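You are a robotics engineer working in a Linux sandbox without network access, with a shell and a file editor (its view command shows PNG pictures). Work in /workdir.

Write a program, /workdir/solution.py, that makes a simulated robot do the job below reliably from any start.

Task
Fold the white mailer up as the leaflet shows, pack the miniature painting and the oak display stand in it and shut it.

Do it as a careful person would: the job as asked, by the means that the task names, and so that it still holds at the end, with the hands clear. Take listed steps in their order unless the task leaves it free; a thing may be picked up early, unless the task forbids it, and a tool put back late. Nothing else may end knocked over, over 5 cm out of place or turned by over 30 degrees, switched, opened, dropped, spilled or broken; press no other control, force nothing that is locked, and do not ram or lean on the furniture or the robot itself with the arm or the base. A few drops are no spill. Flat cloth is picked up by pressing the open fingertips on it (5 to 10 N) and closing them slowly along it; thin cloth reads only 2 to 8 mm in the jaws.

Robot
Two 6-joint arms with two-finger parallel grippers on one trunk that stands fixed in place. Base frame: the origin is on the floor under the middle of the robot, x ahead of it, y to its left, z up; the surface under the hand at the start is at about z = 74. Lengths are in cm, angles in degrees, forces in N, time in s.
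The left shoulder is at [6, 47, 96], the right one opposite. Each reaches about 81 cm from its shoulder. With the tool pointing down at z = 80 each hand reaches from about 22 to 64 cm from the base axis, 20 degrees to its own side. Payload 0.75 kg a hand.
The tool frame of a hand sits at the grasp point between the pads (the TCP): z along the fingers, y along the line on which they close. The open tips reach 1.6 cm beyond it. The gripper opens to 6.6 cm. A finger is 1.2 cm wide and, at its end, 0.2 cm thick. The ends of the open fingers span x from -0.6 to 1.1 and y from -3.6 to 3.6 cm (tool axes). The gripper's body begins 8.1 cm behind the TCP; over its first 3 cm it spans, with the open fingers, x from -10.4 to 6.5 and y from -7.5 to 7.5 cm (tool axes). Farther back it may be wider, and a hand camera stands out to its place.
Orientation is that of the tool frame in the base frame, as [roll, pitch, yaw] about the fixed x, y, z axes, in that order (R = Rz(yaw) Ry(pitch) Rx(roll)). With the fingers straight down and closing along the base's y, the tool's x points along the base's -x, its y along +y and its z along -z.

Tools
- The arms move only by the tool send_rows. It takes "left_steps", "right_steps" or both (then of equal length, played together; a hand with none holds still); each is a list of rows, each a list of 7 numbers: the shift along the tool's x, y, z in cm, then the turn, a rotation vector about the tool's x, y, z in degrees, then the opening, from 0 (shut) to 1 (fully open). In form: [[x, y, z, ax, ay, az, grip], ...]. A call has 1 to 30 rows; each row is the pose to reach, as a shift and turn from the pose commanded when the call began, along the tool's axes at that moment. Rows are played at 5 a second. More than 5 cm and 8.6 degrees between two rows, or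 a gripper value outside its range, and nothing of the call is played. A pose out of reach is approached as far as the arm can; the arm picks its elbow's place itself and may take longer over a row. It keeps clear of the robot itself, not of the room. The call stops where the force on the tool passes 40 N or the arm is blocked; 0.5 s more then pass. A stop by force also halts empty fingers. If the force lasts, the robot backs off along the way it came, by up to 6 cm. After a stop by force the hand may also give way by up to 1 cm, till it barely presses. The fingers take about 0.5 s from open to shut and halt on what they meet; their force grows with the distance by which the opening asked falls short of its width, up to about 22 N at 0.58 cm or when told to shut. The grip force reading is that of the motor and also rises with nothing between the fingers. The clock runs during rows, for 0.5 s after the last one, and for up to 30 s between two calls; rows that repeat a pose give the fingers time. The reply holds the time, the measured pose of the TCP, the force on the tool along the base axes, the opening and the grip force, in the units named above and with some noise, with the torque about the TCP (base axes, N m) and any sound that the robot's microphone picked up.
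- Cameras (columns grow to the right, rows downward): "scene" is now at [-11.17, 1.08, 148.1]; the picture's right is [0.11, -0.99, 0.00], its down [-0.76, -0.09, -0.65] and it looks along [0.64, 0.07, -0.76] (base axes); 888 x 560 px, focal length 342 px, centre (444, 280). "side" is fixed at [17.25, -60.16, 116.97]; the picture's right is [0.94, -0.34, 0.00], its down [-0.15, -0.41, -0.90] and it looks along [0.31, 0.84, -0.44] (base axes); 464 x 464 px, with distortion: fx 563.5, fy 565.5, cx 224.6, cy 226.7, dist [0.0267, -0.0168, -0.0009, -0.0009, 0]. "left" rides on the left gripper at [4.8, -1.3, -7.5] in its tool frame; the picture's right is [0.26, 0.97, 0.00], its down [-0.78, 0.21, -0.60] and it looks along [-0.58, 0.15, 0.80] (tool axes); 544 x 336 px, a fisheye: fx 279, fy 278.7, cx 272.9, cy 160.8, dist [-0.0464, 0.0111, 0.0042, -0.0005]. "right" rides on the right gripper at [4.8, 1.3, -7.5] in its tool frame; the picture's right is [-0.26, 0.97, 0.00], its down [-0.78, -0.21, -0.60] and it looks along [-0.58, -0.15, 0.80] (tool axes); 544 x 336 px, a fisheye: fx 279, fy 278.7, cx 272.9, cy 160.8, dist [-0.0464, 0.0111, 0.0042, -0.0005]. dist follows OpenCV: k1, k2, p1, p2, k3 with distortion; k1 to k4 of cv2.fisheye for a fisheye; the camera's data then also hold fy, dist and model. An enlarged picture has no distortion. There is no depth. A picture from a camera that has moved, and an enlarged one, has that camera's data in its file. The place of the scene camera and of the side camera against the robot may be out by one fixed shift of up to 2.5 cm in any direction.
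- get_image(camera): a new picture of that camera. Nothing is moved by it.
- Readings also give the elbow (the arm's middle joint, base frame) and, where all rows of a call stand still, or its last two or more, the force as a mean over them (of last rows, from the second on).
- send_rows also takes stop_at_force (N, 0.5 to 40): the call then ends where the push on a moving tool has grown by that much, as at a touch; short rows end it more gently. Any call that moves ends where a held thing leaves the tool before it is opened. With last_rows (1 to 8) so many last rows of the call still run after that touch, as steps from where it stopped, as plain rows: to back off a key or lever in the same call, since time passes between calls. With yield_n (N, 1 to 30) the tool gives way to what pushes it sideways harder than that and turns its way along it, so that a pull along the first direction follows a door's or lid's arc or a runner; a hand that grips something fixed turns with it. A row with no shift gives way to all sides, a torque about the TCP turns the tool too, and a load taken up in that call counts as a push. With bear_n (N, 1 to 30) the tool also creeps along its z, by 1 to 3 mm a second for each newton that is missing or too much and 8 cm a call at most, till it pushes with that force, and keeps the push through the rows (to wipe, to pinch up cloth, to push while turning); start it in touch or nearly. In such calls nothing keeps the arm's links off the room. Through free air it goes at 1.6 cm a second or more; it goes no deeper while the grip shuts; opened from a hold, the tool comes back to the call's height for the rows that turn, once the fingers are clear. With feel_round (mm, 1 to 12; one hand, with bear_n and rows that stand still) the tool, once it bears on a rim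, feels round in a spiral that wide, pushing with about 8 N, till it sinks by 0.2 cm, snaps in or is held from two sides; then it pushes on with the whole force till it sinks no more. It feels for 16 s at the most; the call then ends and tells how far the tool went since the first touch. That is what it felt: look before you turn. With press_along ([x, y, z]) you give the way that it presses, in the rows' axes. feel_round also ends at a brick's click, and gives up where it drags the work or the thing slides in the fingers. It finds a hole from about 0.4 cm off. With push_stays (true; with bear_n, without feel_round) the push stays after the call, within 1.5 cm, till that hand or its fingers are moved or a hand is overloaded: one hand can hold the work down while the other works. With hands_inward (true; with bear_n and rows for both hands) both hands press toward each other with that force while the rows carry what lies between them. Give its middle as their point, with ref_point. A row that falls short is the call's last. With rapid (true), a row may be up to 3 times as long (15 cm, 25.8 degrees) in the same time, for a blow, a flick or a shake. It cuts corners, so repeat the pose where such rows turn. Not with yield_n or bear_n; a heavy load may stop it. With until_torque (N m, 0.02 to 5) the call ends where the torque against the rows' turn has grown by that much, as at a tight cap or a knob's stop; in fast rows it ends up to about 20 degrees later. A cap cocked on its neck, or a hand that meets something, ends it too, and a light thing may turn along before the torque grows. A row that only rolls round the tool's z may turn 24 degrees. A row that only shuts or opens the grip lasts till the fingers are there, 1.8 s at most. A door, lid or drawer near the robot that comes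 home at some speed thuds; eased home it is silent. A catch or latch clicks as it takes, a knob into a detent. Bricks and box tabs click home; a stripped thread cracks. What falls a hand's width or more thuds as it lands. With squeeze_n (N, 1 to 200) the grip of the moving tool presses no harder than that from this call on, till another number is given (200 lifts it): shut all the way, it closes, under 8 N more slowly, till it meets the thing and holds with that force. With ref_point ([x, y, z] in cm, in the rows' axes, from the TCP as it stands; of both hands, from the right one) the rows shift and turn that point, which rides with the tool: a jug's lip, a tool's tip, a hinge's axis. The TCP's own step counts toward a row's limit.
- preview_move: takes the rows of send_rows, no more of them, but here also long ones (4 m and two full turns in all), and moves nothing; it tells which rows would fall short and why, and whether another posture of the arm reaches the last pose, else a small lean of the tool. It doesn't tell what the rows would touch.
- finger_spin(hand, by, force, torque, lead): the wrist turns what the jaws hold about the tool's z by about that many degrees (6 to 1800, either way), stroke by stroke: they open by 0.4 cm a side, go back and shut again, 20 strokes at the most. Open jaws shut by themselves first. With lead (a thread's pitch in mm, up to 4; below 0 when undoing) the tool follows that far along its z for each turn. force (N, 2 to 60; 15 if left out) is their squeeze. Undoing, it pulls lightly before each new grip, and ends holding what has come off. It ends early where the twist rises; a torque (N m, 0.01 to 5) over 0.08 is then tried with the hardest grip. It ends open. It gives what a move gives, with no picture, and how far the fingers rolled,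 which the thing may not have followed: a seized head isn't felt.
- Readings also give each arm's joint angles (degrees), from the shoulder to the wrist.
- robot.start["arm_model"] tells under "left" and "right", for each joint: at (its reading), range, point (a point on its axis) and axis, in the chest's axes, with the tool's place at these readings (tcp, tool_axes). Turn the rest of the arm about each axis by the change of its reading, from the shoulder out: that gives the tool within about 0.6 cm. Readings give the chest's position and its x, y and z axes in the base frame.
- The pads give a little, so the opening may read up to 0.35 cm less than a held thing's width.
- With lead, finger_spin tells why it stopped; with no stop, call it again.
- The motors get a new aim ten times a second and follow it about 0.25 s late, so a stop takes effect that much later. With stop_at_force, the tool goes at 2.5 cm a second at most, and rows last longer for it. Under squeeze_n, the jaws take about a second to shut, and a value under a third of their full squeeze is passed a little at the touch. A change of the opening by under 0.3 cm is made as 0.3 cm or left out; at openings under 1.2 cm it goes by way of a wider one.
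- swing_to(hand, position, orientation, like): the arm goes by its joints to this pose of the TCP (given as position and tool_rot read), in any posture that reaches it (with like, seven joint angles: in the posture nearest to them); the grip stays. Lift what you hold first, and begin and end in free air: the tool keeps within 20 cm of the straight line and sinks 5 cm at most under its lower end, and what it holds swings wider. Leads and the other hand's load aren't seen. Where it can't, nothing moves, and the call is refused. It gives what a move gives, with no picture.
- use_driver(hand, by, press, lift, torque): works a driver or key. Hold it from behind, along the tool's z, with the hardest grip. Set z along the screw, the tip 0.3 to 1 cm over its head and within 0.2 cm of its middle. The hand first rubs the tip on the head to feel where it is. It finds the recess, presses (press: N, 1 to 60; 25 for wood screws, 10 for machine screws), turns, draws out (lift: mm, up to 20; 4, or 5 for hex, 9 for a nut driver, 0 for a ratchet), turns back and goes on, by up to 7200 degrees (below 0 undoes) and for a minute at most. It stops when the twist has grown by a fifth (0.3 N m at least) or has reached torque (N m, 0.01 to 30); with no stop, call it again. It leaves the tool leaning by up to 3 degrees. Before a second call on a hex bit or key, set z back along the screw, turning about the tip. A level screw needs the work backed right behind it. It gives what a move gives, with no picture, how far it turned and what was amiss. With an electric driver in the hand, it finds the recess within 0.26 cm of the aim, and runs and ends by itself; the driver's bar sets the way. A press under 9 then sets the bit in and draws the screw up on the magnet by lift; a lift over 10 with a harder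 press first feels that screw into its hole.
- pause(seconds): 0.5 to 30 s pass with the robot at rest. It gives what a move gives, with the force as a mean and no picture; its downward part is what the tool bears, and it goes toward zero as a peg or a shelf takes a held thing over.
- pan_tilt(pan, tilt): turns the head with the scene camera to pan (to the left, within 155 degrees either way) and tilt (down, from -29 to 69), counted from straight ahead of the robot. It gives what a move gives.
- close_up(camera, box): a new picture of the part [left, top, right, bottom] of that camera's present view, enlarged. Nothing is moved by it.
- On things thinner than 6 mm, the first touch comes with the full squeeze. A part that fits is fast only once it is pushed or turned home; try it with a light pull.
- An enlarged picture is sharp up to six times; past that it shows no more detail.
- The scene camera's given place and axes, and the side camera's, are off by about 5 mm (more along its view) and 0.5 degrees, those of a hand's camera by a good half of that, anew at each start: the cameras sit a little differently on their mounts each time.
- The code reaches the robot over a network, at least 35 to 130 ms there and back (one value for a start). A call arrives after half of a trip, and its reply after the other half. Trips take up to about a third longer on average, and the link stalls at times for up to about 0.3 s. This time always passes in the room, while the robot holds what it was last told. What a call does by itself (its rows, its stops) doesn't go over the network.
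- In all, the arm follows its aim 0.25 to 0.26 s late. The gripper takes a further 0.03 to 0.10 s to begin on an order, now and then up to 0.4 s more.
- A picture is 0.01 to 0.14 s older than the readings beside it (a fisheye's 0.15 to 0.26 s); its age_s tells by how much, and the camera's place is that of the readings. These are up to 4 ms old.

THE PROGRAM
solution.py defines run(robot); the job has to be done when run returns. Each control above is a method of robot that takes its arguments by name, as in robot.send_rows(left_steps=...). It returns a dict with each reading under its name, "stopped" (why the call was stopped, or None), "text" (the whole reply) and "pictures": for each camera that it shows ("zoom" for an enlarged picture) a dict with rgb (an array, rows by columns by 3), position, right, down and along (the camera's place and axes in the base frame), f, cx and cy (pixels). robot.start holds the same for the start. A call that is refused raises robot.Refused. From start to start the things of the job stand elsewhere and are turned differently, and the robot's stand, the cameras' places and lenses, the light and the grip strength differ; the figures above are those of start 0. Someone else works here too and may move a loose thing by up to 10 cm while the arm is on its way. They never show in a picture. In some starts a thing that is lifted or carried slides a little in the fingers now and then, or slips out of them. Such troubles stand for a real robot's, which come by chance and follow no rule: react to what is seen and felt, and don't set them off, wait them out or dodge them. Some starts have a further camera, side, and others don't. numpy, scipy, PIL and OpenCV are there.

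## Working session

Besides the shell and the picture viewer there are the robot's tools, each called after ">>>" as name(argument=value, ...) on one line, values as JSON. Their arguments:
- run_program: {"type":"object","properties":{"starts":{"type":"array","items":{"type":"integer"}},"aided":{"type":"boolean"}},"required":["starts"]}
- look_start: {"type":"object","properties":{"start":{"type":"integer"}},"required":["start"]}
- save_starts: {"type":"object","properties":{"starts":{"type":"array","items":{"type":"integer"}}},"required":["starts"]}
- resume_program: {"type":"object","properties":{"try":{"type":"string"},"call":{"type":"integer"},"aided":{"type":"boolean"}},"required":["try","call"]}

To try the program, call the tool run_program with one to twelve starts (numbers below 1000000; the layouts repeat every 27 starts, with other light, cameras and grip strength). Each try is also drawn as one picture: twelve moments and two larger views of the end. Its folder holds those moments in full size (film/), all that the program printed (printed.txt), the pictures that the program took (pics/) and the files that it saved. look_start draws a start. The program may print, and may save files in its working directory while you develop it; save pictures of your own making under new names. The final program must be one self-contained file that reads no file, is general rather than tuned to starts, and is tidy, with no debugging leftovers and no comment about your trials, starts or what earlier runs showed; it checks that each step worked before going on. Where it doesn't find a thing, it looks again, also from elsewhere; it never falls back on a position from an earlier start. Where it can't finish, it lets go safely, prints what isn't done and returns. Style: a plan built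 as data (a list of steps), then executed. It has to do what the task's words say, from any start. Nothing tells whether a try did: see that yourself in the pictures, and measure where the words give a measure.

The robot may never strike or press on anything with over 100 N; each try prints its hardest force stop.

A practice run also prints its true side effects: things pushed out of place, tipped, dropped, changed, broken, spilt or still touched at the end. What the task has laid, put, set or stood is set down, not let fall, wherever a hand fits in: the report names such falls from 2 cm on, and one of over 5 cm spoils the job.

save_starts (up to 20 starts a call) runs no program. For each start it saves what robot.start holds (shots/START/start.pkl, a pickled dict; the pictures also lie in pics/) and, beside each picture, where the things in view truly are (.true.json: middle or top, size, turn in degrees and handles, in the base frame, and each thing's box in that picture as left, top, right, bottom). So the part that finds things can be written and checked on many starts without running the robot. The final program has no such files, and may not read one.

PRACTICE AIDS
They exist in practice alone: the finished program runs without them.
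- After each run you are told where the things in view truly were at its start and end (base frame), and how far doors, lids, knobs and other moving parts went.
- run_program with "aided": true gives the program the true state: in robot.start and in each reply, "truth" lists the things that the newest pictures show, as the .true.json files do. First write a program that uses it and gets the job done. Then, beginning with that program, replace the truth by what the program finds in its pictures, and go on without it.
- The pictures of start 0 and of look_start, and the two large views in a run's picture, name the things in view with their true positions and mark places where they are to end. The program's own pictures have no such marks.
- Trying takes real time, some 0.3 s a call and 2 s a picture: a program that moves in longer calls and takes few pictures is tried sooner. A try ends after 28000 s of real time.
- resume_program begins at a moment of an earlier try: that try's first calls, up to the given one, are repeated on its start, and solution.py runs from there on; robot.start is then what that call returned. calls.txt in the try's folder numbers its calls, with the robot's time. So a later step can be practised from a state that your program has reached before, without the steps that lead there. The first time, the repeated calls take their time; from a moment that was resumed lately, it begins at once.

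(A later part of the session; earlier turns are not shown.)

```bash
cd /workdir && cat dev/fold.py
```

```text
# ---------------------------------------------------------------- folding
PULL = 0.41                                                   # degrees that a bracing hand tilts by, for each degree of the back wall
TRADE = 0.6                                                   # degrees that the front wall then gives way by
BRACED = np.array([87, 87.7])                                 # the angles of the front and back walls between which a side fits best


class Folder(Hands):
    def begin(self):
        """Finds the mailer, and learns each arm's errors by looking at it from several sides."""
        self.stow()
        self.call('pan_tilt', pan=8, tilt=52)
        self.scene = self.call('get_image', camera='scene')['pictures']['scene']
        for hand in HANDS:
            self.find_mount(hand)
        self.survey()
        for hand in HANDS:
            s, looks = SIDE[hand], 0
            self.swing(hand, self.away(hand))
            for ahead, forward, outward, spin in ((0, 0, 15, 0), (4, -35, 15, 50), (0, 30, 30, -50), (6, -15, 45, 0)):
                R = frame([-np.tan(np.radians(forward)), s*np.tan(np.radians(outward)), -1], rot('z', spin)@[-0.5, -s, 0])
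                self.travel({hand: Aim(np.array([34+ahead, 9-s*11, TABLE+10]), R)})
                looks += self.look(hand)
            self.aside(hand)
            if looks < 2:
                raise Failed(f'the {hand} hand does not see the mailer')

    def straddle(self, hand, name, crease, out, length, x, goal):
        """Lifts a flap off the table: one finger stands just inside its crease, the other grips its edge, and the hand rolls.

        It does so again till the flap has been at the goal."""
        arm, R, wide = self.arms[hand], frame(-UP, x), min(OPEN, length+0.8)
        side, axis = -int(np.sign(R[:, 1]@out)), np.cross(out, UP)

        def at(roll, z=THICK, gap=wide, **more):
            return self.aim(np.array([*crease, z])-0.35*out, turn(roll*axis)@R, gap, side, **more)

        def height(finger):
            return arm.now().tip(finger)[2]
        self.travel({hand: at(0, 7)})
        self.move({hand: at(0, 3)}, free=True)
        self.confirm(hand, {name: 5})
        self.land([hand], lambda _, z, push: at(3, z, push=push))
        self.move({hand: at(3, push=12)})
        drop = height(side)                                   # from the card to the table, as the two fingers feel it
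        self.move({hand: at(-6, wide*sind(6), push=12)}, spin=3)
        drop = np.clip(drop-height(-side)-0.04, -0.2, 0.7)
        level = -np.degrees(drop/wide)
        for _ in range(5):
            angle = self.angle(name)
            grip, push, bite = 0.2+length*cosd(angle), 16 if angle < 15 else 8, 0.7 if angle < 15 else 1.5 if angle < 30 else 0.8
            self.move({hand: at(level, push=push)}, spin=3)
            if angle < 15:
                level += np.degrees((height(side)-height(-side)-drop)/wide)
            self.move({hand: at(level, gap=grip, bite=bite, push=push)}, squeeze_n=10, hold=2)
            while angle >= 30 and grip > THICK and arm.squeeze < 6.5:
                grip = max(THICK, min(grip, arm.gap)-0.6)
                angle = np.degrees(np.arccos((grip-THICK)/length))
                self.move({hand: at(level, gap=grip, bite=bite, push=push)}, hold=1)
            roll = min(goal-angle, 52)+level
            self.move({hand: [at(roll*f, gap=max(grip-less, THICK), bite=more, push=push*ease)
                              for f, less, more, ease in ((0.3, 0.05, bite, 1), (0.6, 0.15, 1.5, 0.8), (1, 0.4, 1.5, 0.7))]}, spin=3)
            held, upright = arm.squeeze > 3, angle > 60
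            self.wait(CREEP*upright)
            self.move({hand: [replace(at(0, push=3), R=arm.aim.R), at(level, push=3)]})
            self.state[name] = rest(angle+roll) if upright else 0.45*(angle+roll) if held else angle
            if not held or angle+roll > goal-11:
                break
        self.rise(hand, height=10)

    def lift_side(self, hand):
        self.straddle(hand, f'{hand} inner', (SIDE[hand]*15.92, 0), SIDE[hand]*X, 5.48, Y, 53)

    def lift_wing(self):
        self.straddle('left', 'left wing', (-8.18, 17.6), -X, 4.92, Y, 40)

    def lift_front(self, goal):
        self.straddle('left', 'front', (6, -HINGE), -Y, WALL, -X, goal)

    def fold_front(self, angle=141):
        def grip(front, gap=THICK, out=0., push=0.):
            return self.across('front', (5.5, -HINGE-2), (sind(4), cosd(4)), -X, gap, out, push, front=front)
        above = self.aim([5.5, -HINGE-2, 8], frame(-UP, -X))
        self.travel({'left': above})
        self.confirm('left', {'front': 5})
        start = max(self.angle('front'), 69)
        self.move({'left': [above.shifted(-6*UP), grip(start, 3.)]}, free=True)
        self.pinch('left', grip(start))
        self.move({'left': [grip(front, push=5) for front in span(start, angle)]}, spin=3)
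        self.wait(CREEP)
        self.move({'left': [grip(front, push=3) for front in span(angle, 84)]})
        self.state['front'] = 82
        self.move({'left': grip(84, 2.5)}, hold=1)
        self.move({'left': grip(84, 2.5, 9)})

    def raise_back(self, angle=100):
        """One finger slides in under the lifted wing, and raises the lid and with it the back wall."""
        def fork(twist, back, up):
            return frame([1, -back, -up], rot('x', twist)@-Y)

        def under(x, z, push=0.):
            return self.aim([x, 14.8, z], fork(0, 0, 0.65), OPEN, side, push)

        def arc(start, end):
            keys = [(back, (-7.7, 14.6), fork(*tool)) for back, *tool in ((18, 5, 0, 0.65), (40, 30, 0.1, 0.6), (65, 55, 0.15, 0.5), (100, 80, 0.05, 0.45))]
            return self.arc('back', keys, start, end, gap=OPEN, side=side)
        side, start = -int(np.sign(fork(0, 0, 0.65)[2, 1])), self.angle('back')
        self.hold('right', (3, -1.6), pose(1, 0, -13, 90), 16, OPEN)
        self.travel({'left': under(-15, 5)})
        if start < 15:
            self.land(['left'], lambda _, z, push: under(-15, z, push), 0)
            self.track('left', [under(*at) for at in ((-15, 0.9), (-14, 0.7), (-12.3, 0.45), (-10.5, 0.35), (-8.9, 0.35), (-8.6, 1.5), (-7.9, 2.2))])
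        else:
            self.move({'left': self.beside(arc(start-10, angle)[0], [-8, 0, 1], [0, 0, 0])})
        self.move({'left': arc(max(20, start-10), angle)}, step=1.)
        self.firm('left')
        self.wait(CREEP)
        self.state['back'] = rest(angle+4)
        self.move({'left': arc(angle, 45)+self.beside(arc(angle, 45)[-1], [-9, 0.5, 4])})
        self.rise(*HANDS)

    def fold_back(self, angle=143):
        """The lid is taken from the side and swung over the floor; the other hand holds the floor till the lid needs its room."""
        def grip(back, gap=THICK, out=0.):
            lid = self.angle('lid') if gap > THICK else np.interp(back, [85, 112], [0, -7])
            return self.across('lid', (-6.8, 15.3), (cosd(33), -sind(33)), Y, gap, out, np.interp(back, [85, 105], [0, 3]), back=back, lid=lid)
        self.hold('right', (1, -1.2), pose(1, 3, -21, 90))
        start = self.angle('back')
        self.travel({'left': grip(start, 5.5, 9)})
        self.move({'left': grip(start, 5.5)}, free=True)
        self.pinch('left', grip(start))
        self.move({'left': [grip(back) for back in span(start, 112)]})
        self.move({'right': self.beside(self.arms['right'].aim.eased(), [0, 0, 0], [0.5, -2.5, 7.5], [22, -5, 11])}, step=3.)
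        self.move({'left': [grip(back) for back in span(112, angle)]})
        self.wait(CREEP)
        self.move({'left': [grip(back) for back in span(angle, 83)]})
        self.state.update(back=82, lid=0)
        self.move({'left': grip(83, 5.5)}, hold=1)
        self.move({'left': grip(83, 5.5, 9)})

    def flatten_wing(self, angle=-24):
        """The wing that was lifted is bent back, or it would stand in the way of the side wall."""
        def grip(wing, gap=THICK, out=0.):
            return self.across('left wing', (-10.9, 17.9), (cosd(33), -sind(33)), Y, gap, out, **{'left wing': wing})
        self.steady('right')
        start = self.angle('left wing')
        self.travel({'left': grip(start, 4., 6)})
        self.move({'left': grip(start, 4.)}, free=True)
        self.pinch('left', grip(start))
        self.move({'left': [grip(wing) for wing in span(start, angle)]})
        self.wait(3)
        self.move({'left': [grip(wing) for wing in span(angle, -3)]})
        self.state['left wing'] = -3
        self.move({'left': grip(-3, 3.)}, hold=1)
        self.move({'left': grip(-3, 3., 6)})
        self.rise('right')

    def fold_ears(self, hand, angle=140):
        s = SIDE[hand]
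        self.steady(OTHER[hand])
        for end, e, tools in (('back', 1, [(50, -13, -88), (43, -22, -90), (47, -28, -100)]), ('front', -1, [(42, 0, 0), (45, -7, 0), (45, -8, 0)])):
            name, keys = f'{hand} {end} ear', [(a, (s*13., e*8.3), pose(s, *tool)) for a, tool in zip((0, 70, 140), tools)]
            if self.angle(name) > 76:
                continue
            path = self.arc(name, keys, self.angle(name)-3, angle)
            high, *near = self.beside(path[0], [s*6, e*1.5, 8], [s*4, e*1.5, 3], [0, e*1.2, 0])
            self.travel({hand: high})
            self.move({hand: near}, free=True)
            self.move({hand: path}, step=1.)
            self.firm(hand)
            self.wait(CREEP)
            self.state[name] = rest(angle)
            path = self.arc(name, keys, angle, rest(angle)-12)
            self.move({hand: path}, step=1.5)
            self.move({hand: self.beside(path[-1], [s*2, 0, 1], [s*6, 0, 7])})
        self.rise(*HANDS)

    def brace(self, hand):
        """Holds both walls upright: the hand's camera block bears on the front wall, and the fingers pull the back ear down."""
        s, y = SIDE[hand], -5.72

        def at(y, tilt, gap, up=0., push=0.):
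            R = pose(s, 0, -tilt, -90)
            return self.aim([s*(8.99+0.3*(gap > THICK)), y, 5.7+up]-R@BLOCK, R, gap, push=push, bite=1.5*(gap <= THICK))
        for _ in range(3):
            clear, tilt = -HINGE-1.3-WALL*cosd(self.angle('front')), 45.5+PULL*max(86-self.angle('back'), 0)
            self.steady(OTHER[hand])
            self.travel({hand: [at(clear, tilt, 3.6, 6), at(clear, tilt, 3.6)]})
            self.move({hand: at(y, tilt, 3.6)}, step=0.6)
            self.pinch(hand, at(y, tilt, THICK), 9)
            self.move({hand: at(y, 45.5, THICK, push=4)}, step=0.3, spin=2)
            self.pinch(hand, self.arms[hand].aim)
            self.rise(OTHER[hand])
            self.aside(OTHER[hand])
            if self.square_walls(hand):
                return
            y += np.clip(0.1*(BRACED-[*map(self.angle, WALLS)])@[1, TRADE], -0.6, 0.6)
            self.unbrace(hand)
            self.state.update(dict.fromkeys(WALLS, 82))
        raise Failed('the front and back walls do not stand upright')

    def square_walls(self, hand):
        """Tells if a side would fit between the braced walls. Tilting the hand about its camera block evens out their leans."""
        arm = self.arms[hand]
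        for _ in range(7):
            if not self.measure((*WALLS, f'{OTHER[hand]} outer')):
                raise Failed('the mailer is not where it was')
            short = BRACED-[*map(self.angle, WALLS)]
            if np.all(np.abs(short) < (2.6, 2.2)):
                self.move({hand: replace(arm.now(), gap=THICK, bite=1.5)})      # told to stay where it is, the arm does not creep on
                return True
            more = short@[-TRADE, 1]/(1+TRADE**2)
            if abs(more) < 0.8:
                break
            block, R = arm.aim.at+arm.aim.R@BLOCK, turn(-PULL*more*self.axes[:, 0])
            self.move({hand: replace(arm.aim, at=block+R@(arm.aim.at-block), R=R@arm.aim.R)}, spin=1.5)
        return False

    def unbrace(self, hand):
        aim = self.arms[hand].aim.eased()
        self.move({hand: [aim, aim.eased(gap=3., bite=0.)]}, hold=2)
        self.move({hand: self.beside(self.arms[hand].aim, [0, -2.3, 0.5], [0, -2.6, 8])})

    def raise_side(self, hand):
        """The lower finger of the open hand goes in under the inner wall, and lifts the whole side against the ears."""
        s, R = SIDE[hand], pose(SIDE[hand], 47, -10, -90)
        side = -int(np.sign(R[2, 1]))

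        def under(x, z):
            return self.aim([s*x, -1.8, z], R, OPEN, side)

        def lift(start, end):
            return [self.against(f'{hand} inner', 31, (s*17.92, -1.8), R, OPEN, side, **{f'{hand} outer': outer, f'{hand} top': 5})
                    for outer in span(start, end)]
        self.travel({hand: under(24, 6)})
        self.move({hand: under(22.6, 0.9)}, free=True)
        self.move({hand: [under(17.6, 0.9), *lift(8, 88)]}, step=1.)
        self.wait(3)
        self.state.update({f'{hand} outer': 43, f'{hand} top': 1, f'{hand} inner': 24})
        path = lift(88, 25)
        self.move({hand: [*path, path[-1].shifted(-7*path[-1].R[:, 2])]})
        self.aside(hand)

    def side_path(self, hand, shapes, y):
        """Aims for a fingertip on the inner wall. A shape holds the three creases' angles, the hand's lean, the tip's distance from the inner
        crease, its push inward and down, and the room that the other finger leaves behind the outer wall."""
        s, aims = SIDE[hand], []
        for i in np.arange(0, len(shapes)-0.9, 1/3):
            outer, top, inner, tilt, reach, inward, down, spare = (np.interp(i, range(len(shapes)), v) for v in shapes.T)
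            R, creases = pose(s, tilt, np.interp(tilt, [8, 30], [-24, -10]), -90), {f'{hand} outer': outer, f'{hand} top': top}
            aim = self.against(f'{hand} inner', inner, (s*(15.92+reach), y), R, side=int(np.sign(-s*R[0, 1])), **creases)
            axes, origin = placed({**self.state, **creases})[f'{hand} outer']
            behind = np.max(aim.side*(aim.at-origin-np.array([[s*15.22, 0, -THICK/2], [s*13, 0, -THICK/2]])@axes.T)@aim.R[:, 1])
            aims.append(replace(aim, gap=float(np.clip(behind+spare, 3*(outer < 89 and spare > 0.5), OPEN)), push=self.axes@[-s*inward, 0, -down]))
        return aims

    def roll_side(self, hand):
        """One finger rolls the inner wall over the ears and down."""
        shapes = np.array([(0, 0, 0, 52, 1.5, 0, 0, 1), (65, 4, 28, 42, 1.5, 1, 0, 1), (90, 5, 30, 32, 1.5, 2, 1, 1),
                           (91, 15, 52, 26, 1.5, 7, 4, 1), (91, 45, 55, 20, 1.8, 6, 6, 0.8), (91, 72, 58, 14, 2.4, 3, 6, 0.5),
                           (90, 88, 58, 8, 3.5, 0, 4, 0.3), (90, 92, 62, 2, 5., 0, 2, 0.2)])
        shapes[:, :3] = np.maximum(shapes[:, :3], [self.angle(f'{hand} {part}')-less for part, less in (('outer', 4), ('top', 0), ('inner', 0))])
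        if self.angle(f'{hand} top') > 15:                    # the inner wall lies too flat to be pushed inward: the other finger has to do it
            shapes[1:4, 7] = 0.1
        path = self.side_path(hand, shapes, -1.2)
        self.travel({hand: self.beside(path[0], [SIDE[hand]*5, 0, 5], [SIDE[hand]*2, 0, 0.5])})
        for part in (path[:13], path[13:16], path[16:19], path[19:]):
            self.move({hand: part}, step=1., squeeze_n=12)

    def side_grip(self, hand, gap, z=1.5, **more):
        return self.aim([SIDE[hand]*8.97, -1.2, z], pose(SIDE[hand], 0, -23, -90), gap, **more)

    def clamp_side(self, hand):
        """Squeezes the rolled side low down; a little higher, if its tabs jam on the floor."""
        for z in (1.5, 1.7, 1.9, 2.2):
            self.grip(hand, self.side_grip(hand, 0.9, z, bite=1.), 22)
            if self.arms[hand].gap < 1.05:
                return

    def press_home(self, hand):
        """Drags the clamped inner wall down till its tabs click into the slots."""
        aim = self.arms[hand].aim
        for push in (9, 13, 16, 16):
            if hand not in self.locked:
                self.move({hand: aim.shifted(-0.4*UP, push=-push*UP)}, hold=1)
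                self.wait(3)
        self.move({hand: [aim, self.side_grip(hand, 2.5)]}, hold=1)

    def press_top(self, hand):
        """Presses on the top of a stiff side with the hand's camera block, while the fingers guide its tabs."""
        s, R = SIDE[hand], pose(SIDE[hand], 0, -38, -90)

        def at(z, gap=0.9, push=0.):
            return self.aim([s*8.97, -4.8, z]-R@BLOCK, R, gap, push=push, bite=float(gap < 1))
        self.move({hand: at(7.3, 2.5)}, step=1.)
        self.move({hand: at(6.4, 2., 10)}, step=0.4)
        for push in (14, 18, 22):
            if hand not in self.locked:
                self.move({hand: at(6.3, 1.6, push)}, hold=1)
                self.wait(3)
                self.grip(hand, at(6.3, push=push), 6)
                self.wait(3)
        self.move({hand: [at(6.6), at(7.3, 2.5), self.side_grip(hand, 2.5)]}, step=1.)

    def fold_side(self, hand):
        """Raises a side, rolls it in and clamps it, while the other hand keeps the front and back walls upright."""
        holder = OTHER[hand]
        hold, free = (self.hold_box, self.free_box) if holder in self.locked else (self.brace, self.unbrace)
        hold(holder)
        for _ in range(3):
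            if self.measure([f'{hand} outer']) and self.angle(f'{hand} outer') > 26:
                break
            self.raise_side(hand)
        else:
            raise Failed(f'the {hand} side does not stay up')
        if holder not in self.locked and not self.square_walls(holder):
            raise Failed('the front and back walls do not stay upright')
        self.roll_side(hand)
        self.clamp_side(hand)
        free(holder)

    def lock_side(self, hand):
        s, self.locking = SIDE[hand], hand
        self.locked.discard(hand)
        if self.angle(f'{hand} outer') < 80:
            self.fold_side(hand)
        else:
            self.travel({hand: self.side_grip(hand, 3.5, 10)})
            self.confirm(hand)
            self.move({hand: self.side_grip(hand, 3.5)}, free=True)
            self.clamp_side(hand)
        self.press_home(hand)
        if hand not in self.locked:
            self.press_top(hand)
        self.state.update(zip(family(f'{hand} outer'), LOCKED), **dict.fromkeys(EARS[hand], 90))
        wide = self.beside(self.side_grip(hand, OPEN), [s*0.5, -1.3, 3])[0]
        self.move({hand: [wide, *self.beside(wide.shifted(-7*wide.R[:, 2]), [s*1.5, 0, 0])]})

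    def fold_tuck(self, angle=110):
        """The tuck flap is only bent, not held, so that its spring will keep the lid shut."""
        def grip(tuck, gap=THICK, out=0.):
            return self.across('tuck', (5.6, 25.6), (-cosd(10), -sind(10)), Y, gap, out, tuck=tuck)
        self.hold_box('left')
        start, end = self.angle('tuck'), 0.45*angle
        self.travel({'right': grip(start, 4., 6)})
        self.move({'right': grip(start, 4.)}, free=True)
        self.pinch('right', grip(start))
        self.move({'right': [grip(tuck) for tuck in (*span(start, angle), angle, angle, *span(angle, end))]})
        self.state['tuck'] = end
        self.move({'right': grip(end, 3.)}, hold=1)
        self.move({'right': grip(end, 3., 7)})
        self.free_box('left')

    def bend_wing(self, hand, angle=120):
        s, name = SIDE[hand], f'{hand} wing'

        def grip(wing, gap=THICK, out=0.):
            return self.across(name, (s*10.9, 17.9), (-s*cosd(24), -sind(24)), -Y, gap, out, **{name: wing})
        away, near = self.away(hand), grip(self.angle(name), 4.)
        high = replace(near, at=away.at+(HAND+TIP[2])*(near.R-away.R)[:, 2])
        self.aside(*HANDS)
        self.swing(hand, high, flipped=True)
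        self.press_side(OTHER[hand], -1)
        start = self.angle(name)
        self.move({hand: grip(start, 4., 6)}, step=3., free=True)
        self.move({hand: grip(start, 4.)}, free=True)
        self.pinch(hand, grip(start))
        self.move({hand: [grip(wing) for wing in span(start, angle)]})
        self.wait(CREEP)
        self.state[name] = rest(angle)
        self.move({hand: [grip(wing) for wing in span(angle, rest(angle))]})
        self.move({hand: grip(rest(angle), 3.)}, hold=1)
        self.move({hand: [grip(rest(angle), 3., 6), high]}, step=3., spin=7.5)
        self.leave(OTHER[hand])
        self.aside(OTHER[hand])
        self.swing(hand, away)

    def fold_wing(self, hand, angle=160):
        """Squeezes a wing onto the lid, with one fingertip on the wing and the other behind the lid."""
        s, name, R = SIDE[hand], f'{hand} wing', pose(SIDE[hand], 62, 0, 180)

        def squeeze(wing, off=0.):
            axes, origin = placed(self.state)['lid']
            aim = self.against(name, wing, (s*12.1, 17.6), R, side=-int(np.sign(R[1, 1])), off=off)
            return replace(aim, gap=float(np.clip((aim.at-origin)@axes[:, 2]+THICK/2+np.interp(wing, [100, 135], [0.8, 0]), 0, OPEN)))
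        self.hold_box(OTHER[hand])
        start = self.angle(name)
        self.travel({hand: squeeze(start, 5)})
        self.move({hand: squeeze(start, 1)}, free=True)
        for a, b in ((start, max(start, 90)), (max(start, 90), 130), (130, angle)):
            self.move({hand: [squeeze(wing) for wing in span(a, b, 7)]}, step=1., squeeze_n=22)
        self.wait(CREEP)
        aim = self.arms[hand].aim
        behind = replace(aim, at=aim.tip(-aim.side), side=-aim.side, gap=OPEN-0.6)
        self.move({hand: [behind, *self.beside(replace(behind, gap=OPEN), [0, 0.6, 0], [0, 0.6, 0], [s*10, 0.6, 2])]})
        self.state[name] = rest(angle)
        self.free_box(OTHER[hand])

    def cup(self, lid, tuck):
        """The left hand with one finger on the lid and the other on the tuck flap."""
        panels, spots = placed({**self.state, 'lid': lid, 'tuck': tuck}), {'lid': (-1.5, 19.5), 'tuck': (-1.5, 25.3)}
        ends = {name: panels[name][1]+panels[name][0]@[*spot, 0] for name, spot in spots.items()}
        for _ in range(3):
            across = unit((ends['tuck']-ends['lid'])@self.axes*[0, 1, 1])
            R = frame(cosd(58)*np.cross(X, across)+sind(58)*X, X)
            side = int(np.sign(R[:, 1]@across))
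            on_lid = self.against('lid', lid, spots['lid'], R, side=-side, tuck=tuck)
            ends = {'lid': on_lid.at, 'tuck': self.against('tuck', tuck, spots['tuck'], R, side=side, lid=lid).at}
        return replace(on_lid, gap=np.linalg.norm(ends['tuck']-ends['lid']))

    def shut(self):
        """The tuck flap is steered in behind the front wall; then its finger rolls away, and the other presses the lid home."""
        self.press_side('right', 1)
        path = [self.cup(*shape) for shape in ((12, 80), (21, 90), (30, 100), (38, 108), (45, 116), (52, 118), (58, 120), (63, 119), (67, 117), (70, 115))]
        self.travel({'left': self.beside(path[0], [-3, 5, 5])})
        for part in (path[:1], path[1:3], path[3:5], path[5:7], path[7:8], path[8:]):
            self.move({'left': part}, step=1.)
        for lid, f, gap, force in ((72, 0.45, 4.1, 2), (74, 0.85, 5., 2), (77, 1, OPEN, 2), (85, 1, OPEN, 2), (91, 1, OPEN, 3), (91, 1, OPEN, 10)):
            R = blend(self.axes.T@path[-1].R, pose(-1, 50, -8, 180), f)
            self.move({'left': self.against('lid', lid, (-1.5, 19.5), R, gap, path[-1].side, force=force)}, step=0.7)
        self.wait(CREEP)
        proud = -self.arms['left'].miss(self.arms['left'].aim)[2]
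        self.state.update(lid=90, tuck=90)
        self.rise('left')
        self.leave('right')
        if proud > 0.7:
            raise Failed(f'the lid stays {proud:.1f} cm open')
```

```bash
cd /workdir && cat dev/sub.py && grep -n "def press_home" -A22 dev067/fold.py; grep -n "def lock_side" -A45 dev067/fold.py; cat dev/mk.sh
```

```text
def sub(f, a, b, n=1):
    s = open(f'/workdir/dev/{f}.py').read(); assert s.count(a) == n, (f, a, s.count(a)); open(f'/workdir/dev/{f}.py', 'w').write(s.replace(a, b))
def swap(f, first, last, new):
    s = open(f'/workdir/dev/{f}.py').read(); a = s.index(first); b = s.index(last, a+1); open(f'/workdir/dev/{f}.py', 'w').write(s[:a]+new+s[b:])
273:    def press_home(self, hand):
274-        """Drags the clamped inner wall down till its tabs click into the slots."""
275-        for again in range(3):
276-            if again:
277-                self.clamp_side(hand)
278-            aim = self.arms[hand].aim
279-            for push in (9, 13, 16, 16):
280-                if not self.clicked:
281-                    self.move({hand: aim.shifted(-0.4*UP, push=-push*UP)}, hold=1)
282-                    self.wait(3)
283-            self.move({hand: [aim, self.side_grip(hand, 2.5)]}, hold=1)
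284-            if self.clicked:
285-                return
286-
287-    def lock_side(self, hand):
288-        s, holder = SIDE[hand], OTHER[hand]
289-        hold, free = (self.hold_box, self.free_box) if self.locked(holder) else (self.brace, self.unbrace)
290-        hold(holder)
291-        for _ in range(3):
292-            if self.measure([f'{hand} outer']) and self.angle(f'{hand} outer') > 26:
293-                break
294-            self.raise_side(hand)
295-        else:
287:    def lock_side(self, hand):
288-        s, holder = SIDE[hand], OTHER[hand]
289-        hold, free = (self.hold_box, self.free_box) if self.locked(holder) else (self.brace, self.unbrace)
290-        hold(holder)
291-        for _ in range(3):
292-            if self.measure([f'{hand} outer']) and self.angle(f'{hand} outer') > 26:
293-                break
294-            self.raise_side(hand)
295-        else:
296-            raise Failed(f'the {hand} side does not stay up')
297-        self.roll_side(hand)
298-        self.clicked = False
299-        self.clamp_side(hand)
300-        free(holder)
301-        self.press_home(hand)
302-        self.state.update(zip(family(f'{hand} outer'), LOCKED), **dict.fromkeys(EARS[hand], 90))
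303-        wide = self.beside(self.side_grip(hand, OPEN), [s*0.5, -1.3, 3])[0]
304-        self.move({hand: [wide, *self.beside(wide.shifted(-7*wide.R[:, 2]), [s*1.5, 0, 0])]})
305-
306-    def fold_tuck(self, angle=110):
307-        """The tuck flap is only bent, not held, so that its spring will keep the lid shut."""
308-        def grip(tuck, gap=THICK, out=0.):
309-            return self.across('tuck', (5.6, 25.6), (-cosd(10), -sind(10)), Y, gap, out, tuck=tuck)
310-        self.hold_box('left')
311-        start, end = self.angle('tuck'), 0.45*angle
312-        self.travel({'right': grip(start, 4., 6)})
313-        self.move({'right': grip(start, 4.)}, free=True)
314-        self.pinch('right', grip(start))
315-        self.move({'right': [grip(tuck) for tuck in (*span(start, angle), angle, angle, *span(angle, end))]})
316-        self.state['tuck'] = end
317-        self.move({'right': grip(end, 3.)}, hold=1)
318-        self.move({'right': grip(end, 3., 7)})
319-        self.free_box('left')
320-
321-    def bend_wing(self, hand, angle=120):
322-        s, name = SIDE[hand], f'{hand} wing'
323-
324-        def grip(wing, gap=THICK, out=0.):
325-            return self.across(name, (s*10.9, 17.9), (-s*cosd(24), -sind(24)), -Y, gap, out, **{name: wing})
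326-        away, near = self.away(hand), grip(self.angle(name), 4.)
327-        high = replace(near, at=away.at+(HAND+TIP[2])*(near.R-away.R)[:, 2])
328-        self.aside(*HANDS)
329-        self.swing(hand, high, flipped=True)
330-        self.press_side(OTHER[hand], -1)
331-        start = self.angle(name)
332-        self.move({hand: grip(start, 4., 6)}, step=3., free=True)
#!/bin/sh
# mk.sh final | mk.sh dev ['extra python'] [RUN_START]: builds solution.py; with RUN_START (e.g. 061_start4) embeds its checkpoints
cd /workdir; cat dev/core.py dev/vis.py dev/eyes.py dev/hands.py dev/fold.py dev/plan.py > solution.py
[ "$1" = dev ] && { cat dev/dbg.py >> solution.py; echo "$2" >> solution.py; }
[ -n "$3" ] && python3 - $3 <<'P'
import sys,pickle,base64,zlib
d='/workdir/runs/'+sys.argv[1]; raw=open(d+'/ckpt.pkl','rb').read(); ck=pickle.loads(raw)
open('/workdir/solution.py','a').write(f"\nimport base64, zlib\nSAVED = pickle.loads(zlib.decompress(base64.b64decode({base64.b64encode(zlib.compress(raw))!r})))\n")
calls=[l.split() for l in open(d+'/calls.txt') if l[0].isdigit()]
print(sys.argv[1], '; '.join(f"{v[0]}@{min((c for c in calls if 'pause' in ' '.join(c)),key=lambda c:abs(float(c[1])-t))[0]}" for t,v in list(ck.items())))
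P
python3 -m py_compile solution.py
```

```bash
cd /workdir && cat dev/plan.py
```

```text
# ---------------------------------------------------------------- packing
LOW_GRIP = 0.45                                               # height of the fingertips beside a thing that is taken


class Job(Folder):
    load = None                                               # the thing in a hand

    def find(self, thing):
        """Where a thing lies. It is sought with the hands aside, then with them out of view, then by its hand's camera."""
        state = self.spot(thing, 'scene')
        if not state:
            self.stow()
            state = self.spot(thing, 'scene')
        for x in (34, 46, 54):
            if not state:
                self.swing(thing.hand, Aim(np.array([x, thing.parking[1], TABLE+20]), frame([0.3, 0, -1], -X)))
                state = self.spot(thing, thing.hand)
        if not state:
            raise Failed(f'the {thing.name} cannot be found')
        self.aside(*HANDS)
        return state

    def over_thing(self, state, grip, out=0., up=0., **more):
        """The aim for taking a thing, drawn back by out and raised by up; grip gives the tool's axes in the thing's frame."""
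        R = rot('z', state['yaw'])@grip
        return Aim(np.array([state['x'], state['y'], TABLE+LOW_GRIP+up])-out*R[:, 2], R, **more)

    def take(self, thing, state, grip):
        hand, arm, width = thing.hand, self.arms[thing.hand], thing.size[1]
        self.travel({hand: self.over_thing(state, grip, 8, 3)})
        for out in (8, 4):
            self.move({hand: self.over_thing(state, grip, out)}, free=True)
            seen = self.spot(thing, hand, state)
            if not seen or np.hypot(seen['x']-state['x'], seen['y']-state['y']) > 2.5:
                raise Failed(f'the {thing.name} is not where it was')
            state.update(seen, yaw=(seen['yaw']-state['yaw']+90) % 180-90+state['yaw'])
        self.move({hand: self.over_thing(state, grip, 2.2)}, free=True)
        self.move({hand: self.over_thing(state, grip)}, step=0.7)
        if arm.miss(arm.aim)[2] < -0.7:
            raise Failed(f'a finger came down on the {thing.name}')
        self.grip(hand, self.over_thing(state, grip, gap=width, bite=1.5), 16)
        self.load = thing
        self.check_grip()

    def check_grip(self):
        thing = self.load
        if abs(self.arms[thing.hand].gap-thing.size[1]+0.1) > 0.45:
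            self.load = None
            raise Failed(f'the {thing.name} is not in the hand')

    def let_go(self, gap):
        hand, self.load = self.load.hand, None
        self.move({hand: replace(self.arms[hand].now(), gap=gap)}, hold=2)
        self.move({hand: self.arms[hand].aim.shifted(3*UP)}, step=1.)
        self.rise(hand, height=12)

    def set_down(self):
        """Puts what is held on the table, beside the mailer."""
        hand = self.load.hand
        aim = self.arms[hand].aim.eased()
        x = SIDE[hand]*(aim.at-self.origin)@self.axes[:, 0]
        if x < 20 and self.angle('front') > 20:
            self.rise(hand, height=9)
            self.move({hand: self.beside(self.arms[hand].aim, [SIDE[hand]*(20-x), -2, 0])})
        aim = self.arms[hand].aim
        self.move({hand: aim.shifted((TABLE+LOW_GRIP-aim.at[2])*UP)}, step=1.)
        self.let_go(OPEN)

    def packing_grip(self, thing, state):
        """The grip that will lay a thing in the mailer from front to back, and how cramped it is where the thing lies."""
        grips = [rot('z', turned)@pose(SIDE[thing.hand], 0, -15, 90) for turned in (90, -90)]
        cramps = [self.arms[thing.hand].cramp(*(self.over_thing(state, grip, out) for out in (9, 0))) for grip in grips]
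        return grips[np.argmin(cramps)], min(cramps)

    def park(self, thing):
        """Moves a thing, just above the table, to where the folding leaves it alone and it is easy to take."""
        hand, state = thing.hand, self.find(thing)
        inmost = np.min(-SIDE[hand]*(np.concatenate(thing.faces(state))[:, 1]-thing.parking[1]))
        if inmost > -2 and self.packing_grip(thing, state)[1] < 0.3:
            return

        def carry(grip, turned):
            ends = [[state[k] for k in PLACE], [*thing.parking, state['yaw']+turned]]
            return [self.over_thing(dict(zip(PLACE, at)), grip, 0, 1.5, gap=thing.size[1], bite=1.5) for at in np.linspace(*ends, 12)]

        def cost(way):
            along, across, spin, turned = way
            cramp = self.arms[hand].cramp(*carry(pose(1, along, across, spin), turned))
            return cramp+abs(along)/300+abs(across)/40+abs(turned)/1000
        ways = product((0, 15, -15, 30, -30, 40, -40), (0, 10, -10), (0, 180), (-state['yaw'] % 180, -state['yaw'] % 180-180))
        *lean, turned = min(ways, key=cost)
        self.take(thing, state, pose(1, *lean))
        self.rise(hand, height=LOW_GRIP+1.5)
        path = carry(pose(1, *lean), turned)
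        self.move({hand: path}, free=True)
        self.check_grip()
        self.move({hand: path[-1].shifted(-1.5*UP)}, step=0.5)
        self.let_go(OPEN)

    def in_box(self, state):
        x, y, _ = (np.array([state['x'], state['y'], TABLE])-self.origin)@self.axes
        return abs(x) < 8.5 and abs(y) < 5.5

    def pack(self, thing):
        hand, s, state = thing.hand, SIDE[thing.hand], self.find(thing)
        if self.in_box(state):
            return
        if self.packing_grip(thing, state)[1] > 1:
            self.park(thing)
            self.aside(hand)
            state = self.find(thing)
        self.take(thing, state, self.packing_grip(thing, state)[0])

        def at(x, y, z):
            return self.aim([x, y, z], pose(s, 0, -15, 90), thing.size[1], bite=1.5)
        x, y = thing.seat
        self.rise(hand, height=3)
        self.check_grip()
        ways = (self.arms[hand].aim, at(s*24.5, -6, 4))
        self.travel({hand: [*(replace(aim, R=frame(-UP, aim.R[:, 0])) for aim in ways), at(s*21, -4, 4)]})      # upright, it needs less room to turn
        self.check_grip()
        self.move({hand: [at(s*18, -4, 8.5), at(s*13, -3, 9)]}, step=3., free=True)
        self.confirm(hand)
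        self.move({hand: at(x, -2, 8.5)}, free=True)
        y -= self.slide(thing)
        self.move({hand: at(x, y, 7.5)}, step=1., free=True)
        self.check_grip()
        self.move({hand: at(x, y, LOW_GRIP+THICK)}, step=0.7)
        if self.arms[hand].miss(self.arms[hand].aim)[2] < -1.3:
            raise Failed(f'the {thing.name} does not go down into the mailer')
        self.let_go(thing.size[1]+0.6)
        self.aside(hand)
        self.survey()
        if not self.in_box(self.find(thing)):
            raise Failed(f'the {thing.name} is not in the mailer')

    def slide(self, thing):
        """How far a thing that is held over the mailer sits toward the lid in the jaws."""
        view, tip = self.view(thing.hand, self.picture(thing.hand))[0], self.arms[thing.hand].now().at
        state = dict(zip('xyz', tip+(thing.size[2]/2-LOW_GRIP)*UP), yaw=self.state['yaw']+90)
        state = thing.fit(view, state, dict(x=0.3, y=0.3, z=0.2, yaw=1, pitch=4))
        return (thing.pose(state)[0]-tip)@self.axes[:, 1]

    def retreat(self):
        """Sets down what is held and takes the hands away, the one that moved last first."""
        for hand in self.order[::-1]:
            for _ in range(3):
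                try:
                    if self.load and self.load.hand == hand:
                        self.set_down()
                    self.withdraw(hand)
                    break
                except Failed as trouble:
                    print(f'Taking the {hand} hand away: {trouble}')


# ---------------------------------------------------------------- the plan
@dataclass
class Step:
    what: str
    do: Callable
    args: tuple = ()
    station: tuple = None                                     # x, y and yaw that the mailer needs for it
    goal: dict = field(default_factory=dict)                  # the least angles at which creases have to stay after it
    also: tuple = ()                                          # other creases that it may move
    most: float = 180                                         # the angle that the goal's creases must not stay over
    tabs: tuple = ()                                          # the side whose tabs have to be heard to click


PAINTING = Thing('miniature painting', (10, 5, 1.8), 0., 'left', (42, 49), (-2.75, 0.6))
STAND = Thing('oak display stand', (7, 4.2, 1.7), -0.48, 'right', (48, -25.5), (3.2, 0.8))
NEAR, TURNED, MIDDLE = (33, 1, -90), (33.3, 9, -65), (37.5, 4, -90)
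TRIES = 5
PLAN = [
    Step('find the mailer', Job.begin),
    Step('move the stand clear of the folding', Job.park, (STAND,)),
    Step('move the painting clear of the folding', Job.park, (PAINTING,)),
    Step('lift the left side off the table', Job.lift_side, ('left',), NEAR, {'left inner': 15}),
    Step('lift the right side off the table', Job.lift_side, ('right',), NEAR, {'right inner': 15}),
    Step('lift the left wing off the table', Job.lift_wing, (), TURNED, {'left wing': 5}),
    Step('lift the front wall off the table', Job.lift_front, (53,), TURNED, {'front': 6}),
    Step('raise the front wall', Job.lift_front, (116,), TURNED, {'front': 52}),
    Step('fold the front wall up', Job.fold_front, (), TURNED, {'front': 72}),
    Step('raise the back wall', Job.raise_back, (), TURNED, {'back': 48}),
    Step('fold the back wall up', Job.fold_back, (), MIDDLE, {'back': 76}, ('front',)),
    Step('flatten the left wing again', Job.flatten_wing, (), MIDDLE, {'left wing': -15}, WALLS, 3),
    Step('fold the right ears in', Job.fold_ears, ('right',), MIDDLE, dict.fromkeys(EARS['right'], 75), WALLS),
    Step('fold the left ears in', Job.fold_ears, ('left',), MIDDLE, dict.fromkeys(EARS['left'], 75), WALLS),
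    Step('fold and lock the left side', Job.lock_side, ('left',), MIDDLE, {'left outer': 82}, WALLS+EARS['right'], tabs=('left',)),
    Step('push the right ears back in', Job.fold_ears, ('right',), MIDDLE, dict.fromkeys(EARS['right'], 75), WALLS),
    Step('fold and lock the right side', Job.lock_side, ('right',), MIDDLE, {'right outer': 82}, WALLS, tabs=('right',)),
    Step('pack the painting', Job.pack, (PAINTING,), MIDDLE),
    Step('pack the stand', Job.pack, (STAND,), MIDDLE),
    Step('fold the tuck flap', Job.fold_tuck, (), MIDDLE, {'tuck': 35}, ('lid',)),
    Step('bend the right wing', Job.bend_wing, ('right',), MIDDLE, {'right wing': 58}, ('lid',)),
    Step('bend the left wing', Job.bend_wing, ('left',), MIDDLE, {'left wing': 58}, ('lid',)),
    Step('fold the right wing in', Job.fold_wing, ('right',), MIDDLE, {'right wing': 88}, ('lid', 'tuck')),
    Step('fold the left wing in', Job.fold_wing, ('left',), MIDDLE, {'left wing': 88}, ('lid', 'tuck')),
    Step('shut the lid', Job.shut, (), MIDDLE, {'lid': 86})]


def carry_out(job, step):
    """Does a step, and does it again till it is seen to have worked. Tells whether it has."""
    creases = [name for name in PANELS if name in (*step.also, *step.goal)]

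    def short():
        return ([f'the {name} is at {job.angle(name):.0f} degrees' for name, least in step.goal.items() if not least <= job.angle(name) <= step.most]
                + [f'the {side} tabs have not clicked' for side in step.tabs if side not in job.locked])
    for attempt in range(TRIES):
        try:
            if attempt and job.scene:
                job.survey(creases)
            if short() or not step.goal:
                job.anchor()
                if step.station:
                    job.place(step.station)
                step.do(job, *step.args)
                job.aside(*HANDS)
                job.survey(creases)
            if short():
                raise Failed(', '.join(short()))
            return True
        except Failed as trouble:
            print(f'Try {attempt+1} to {step.what}: {trouble}')
            job.retreat()
    return False


def run(robot):
    job = Job(robot)
    for i, step in enumerate(PLAN):
        if not carry_out(job, step):
            print('Not done:', '; '.join(left.what for left in PLAN[i:]))
            return
    print('The mailer is folded, packed and shut.')
```

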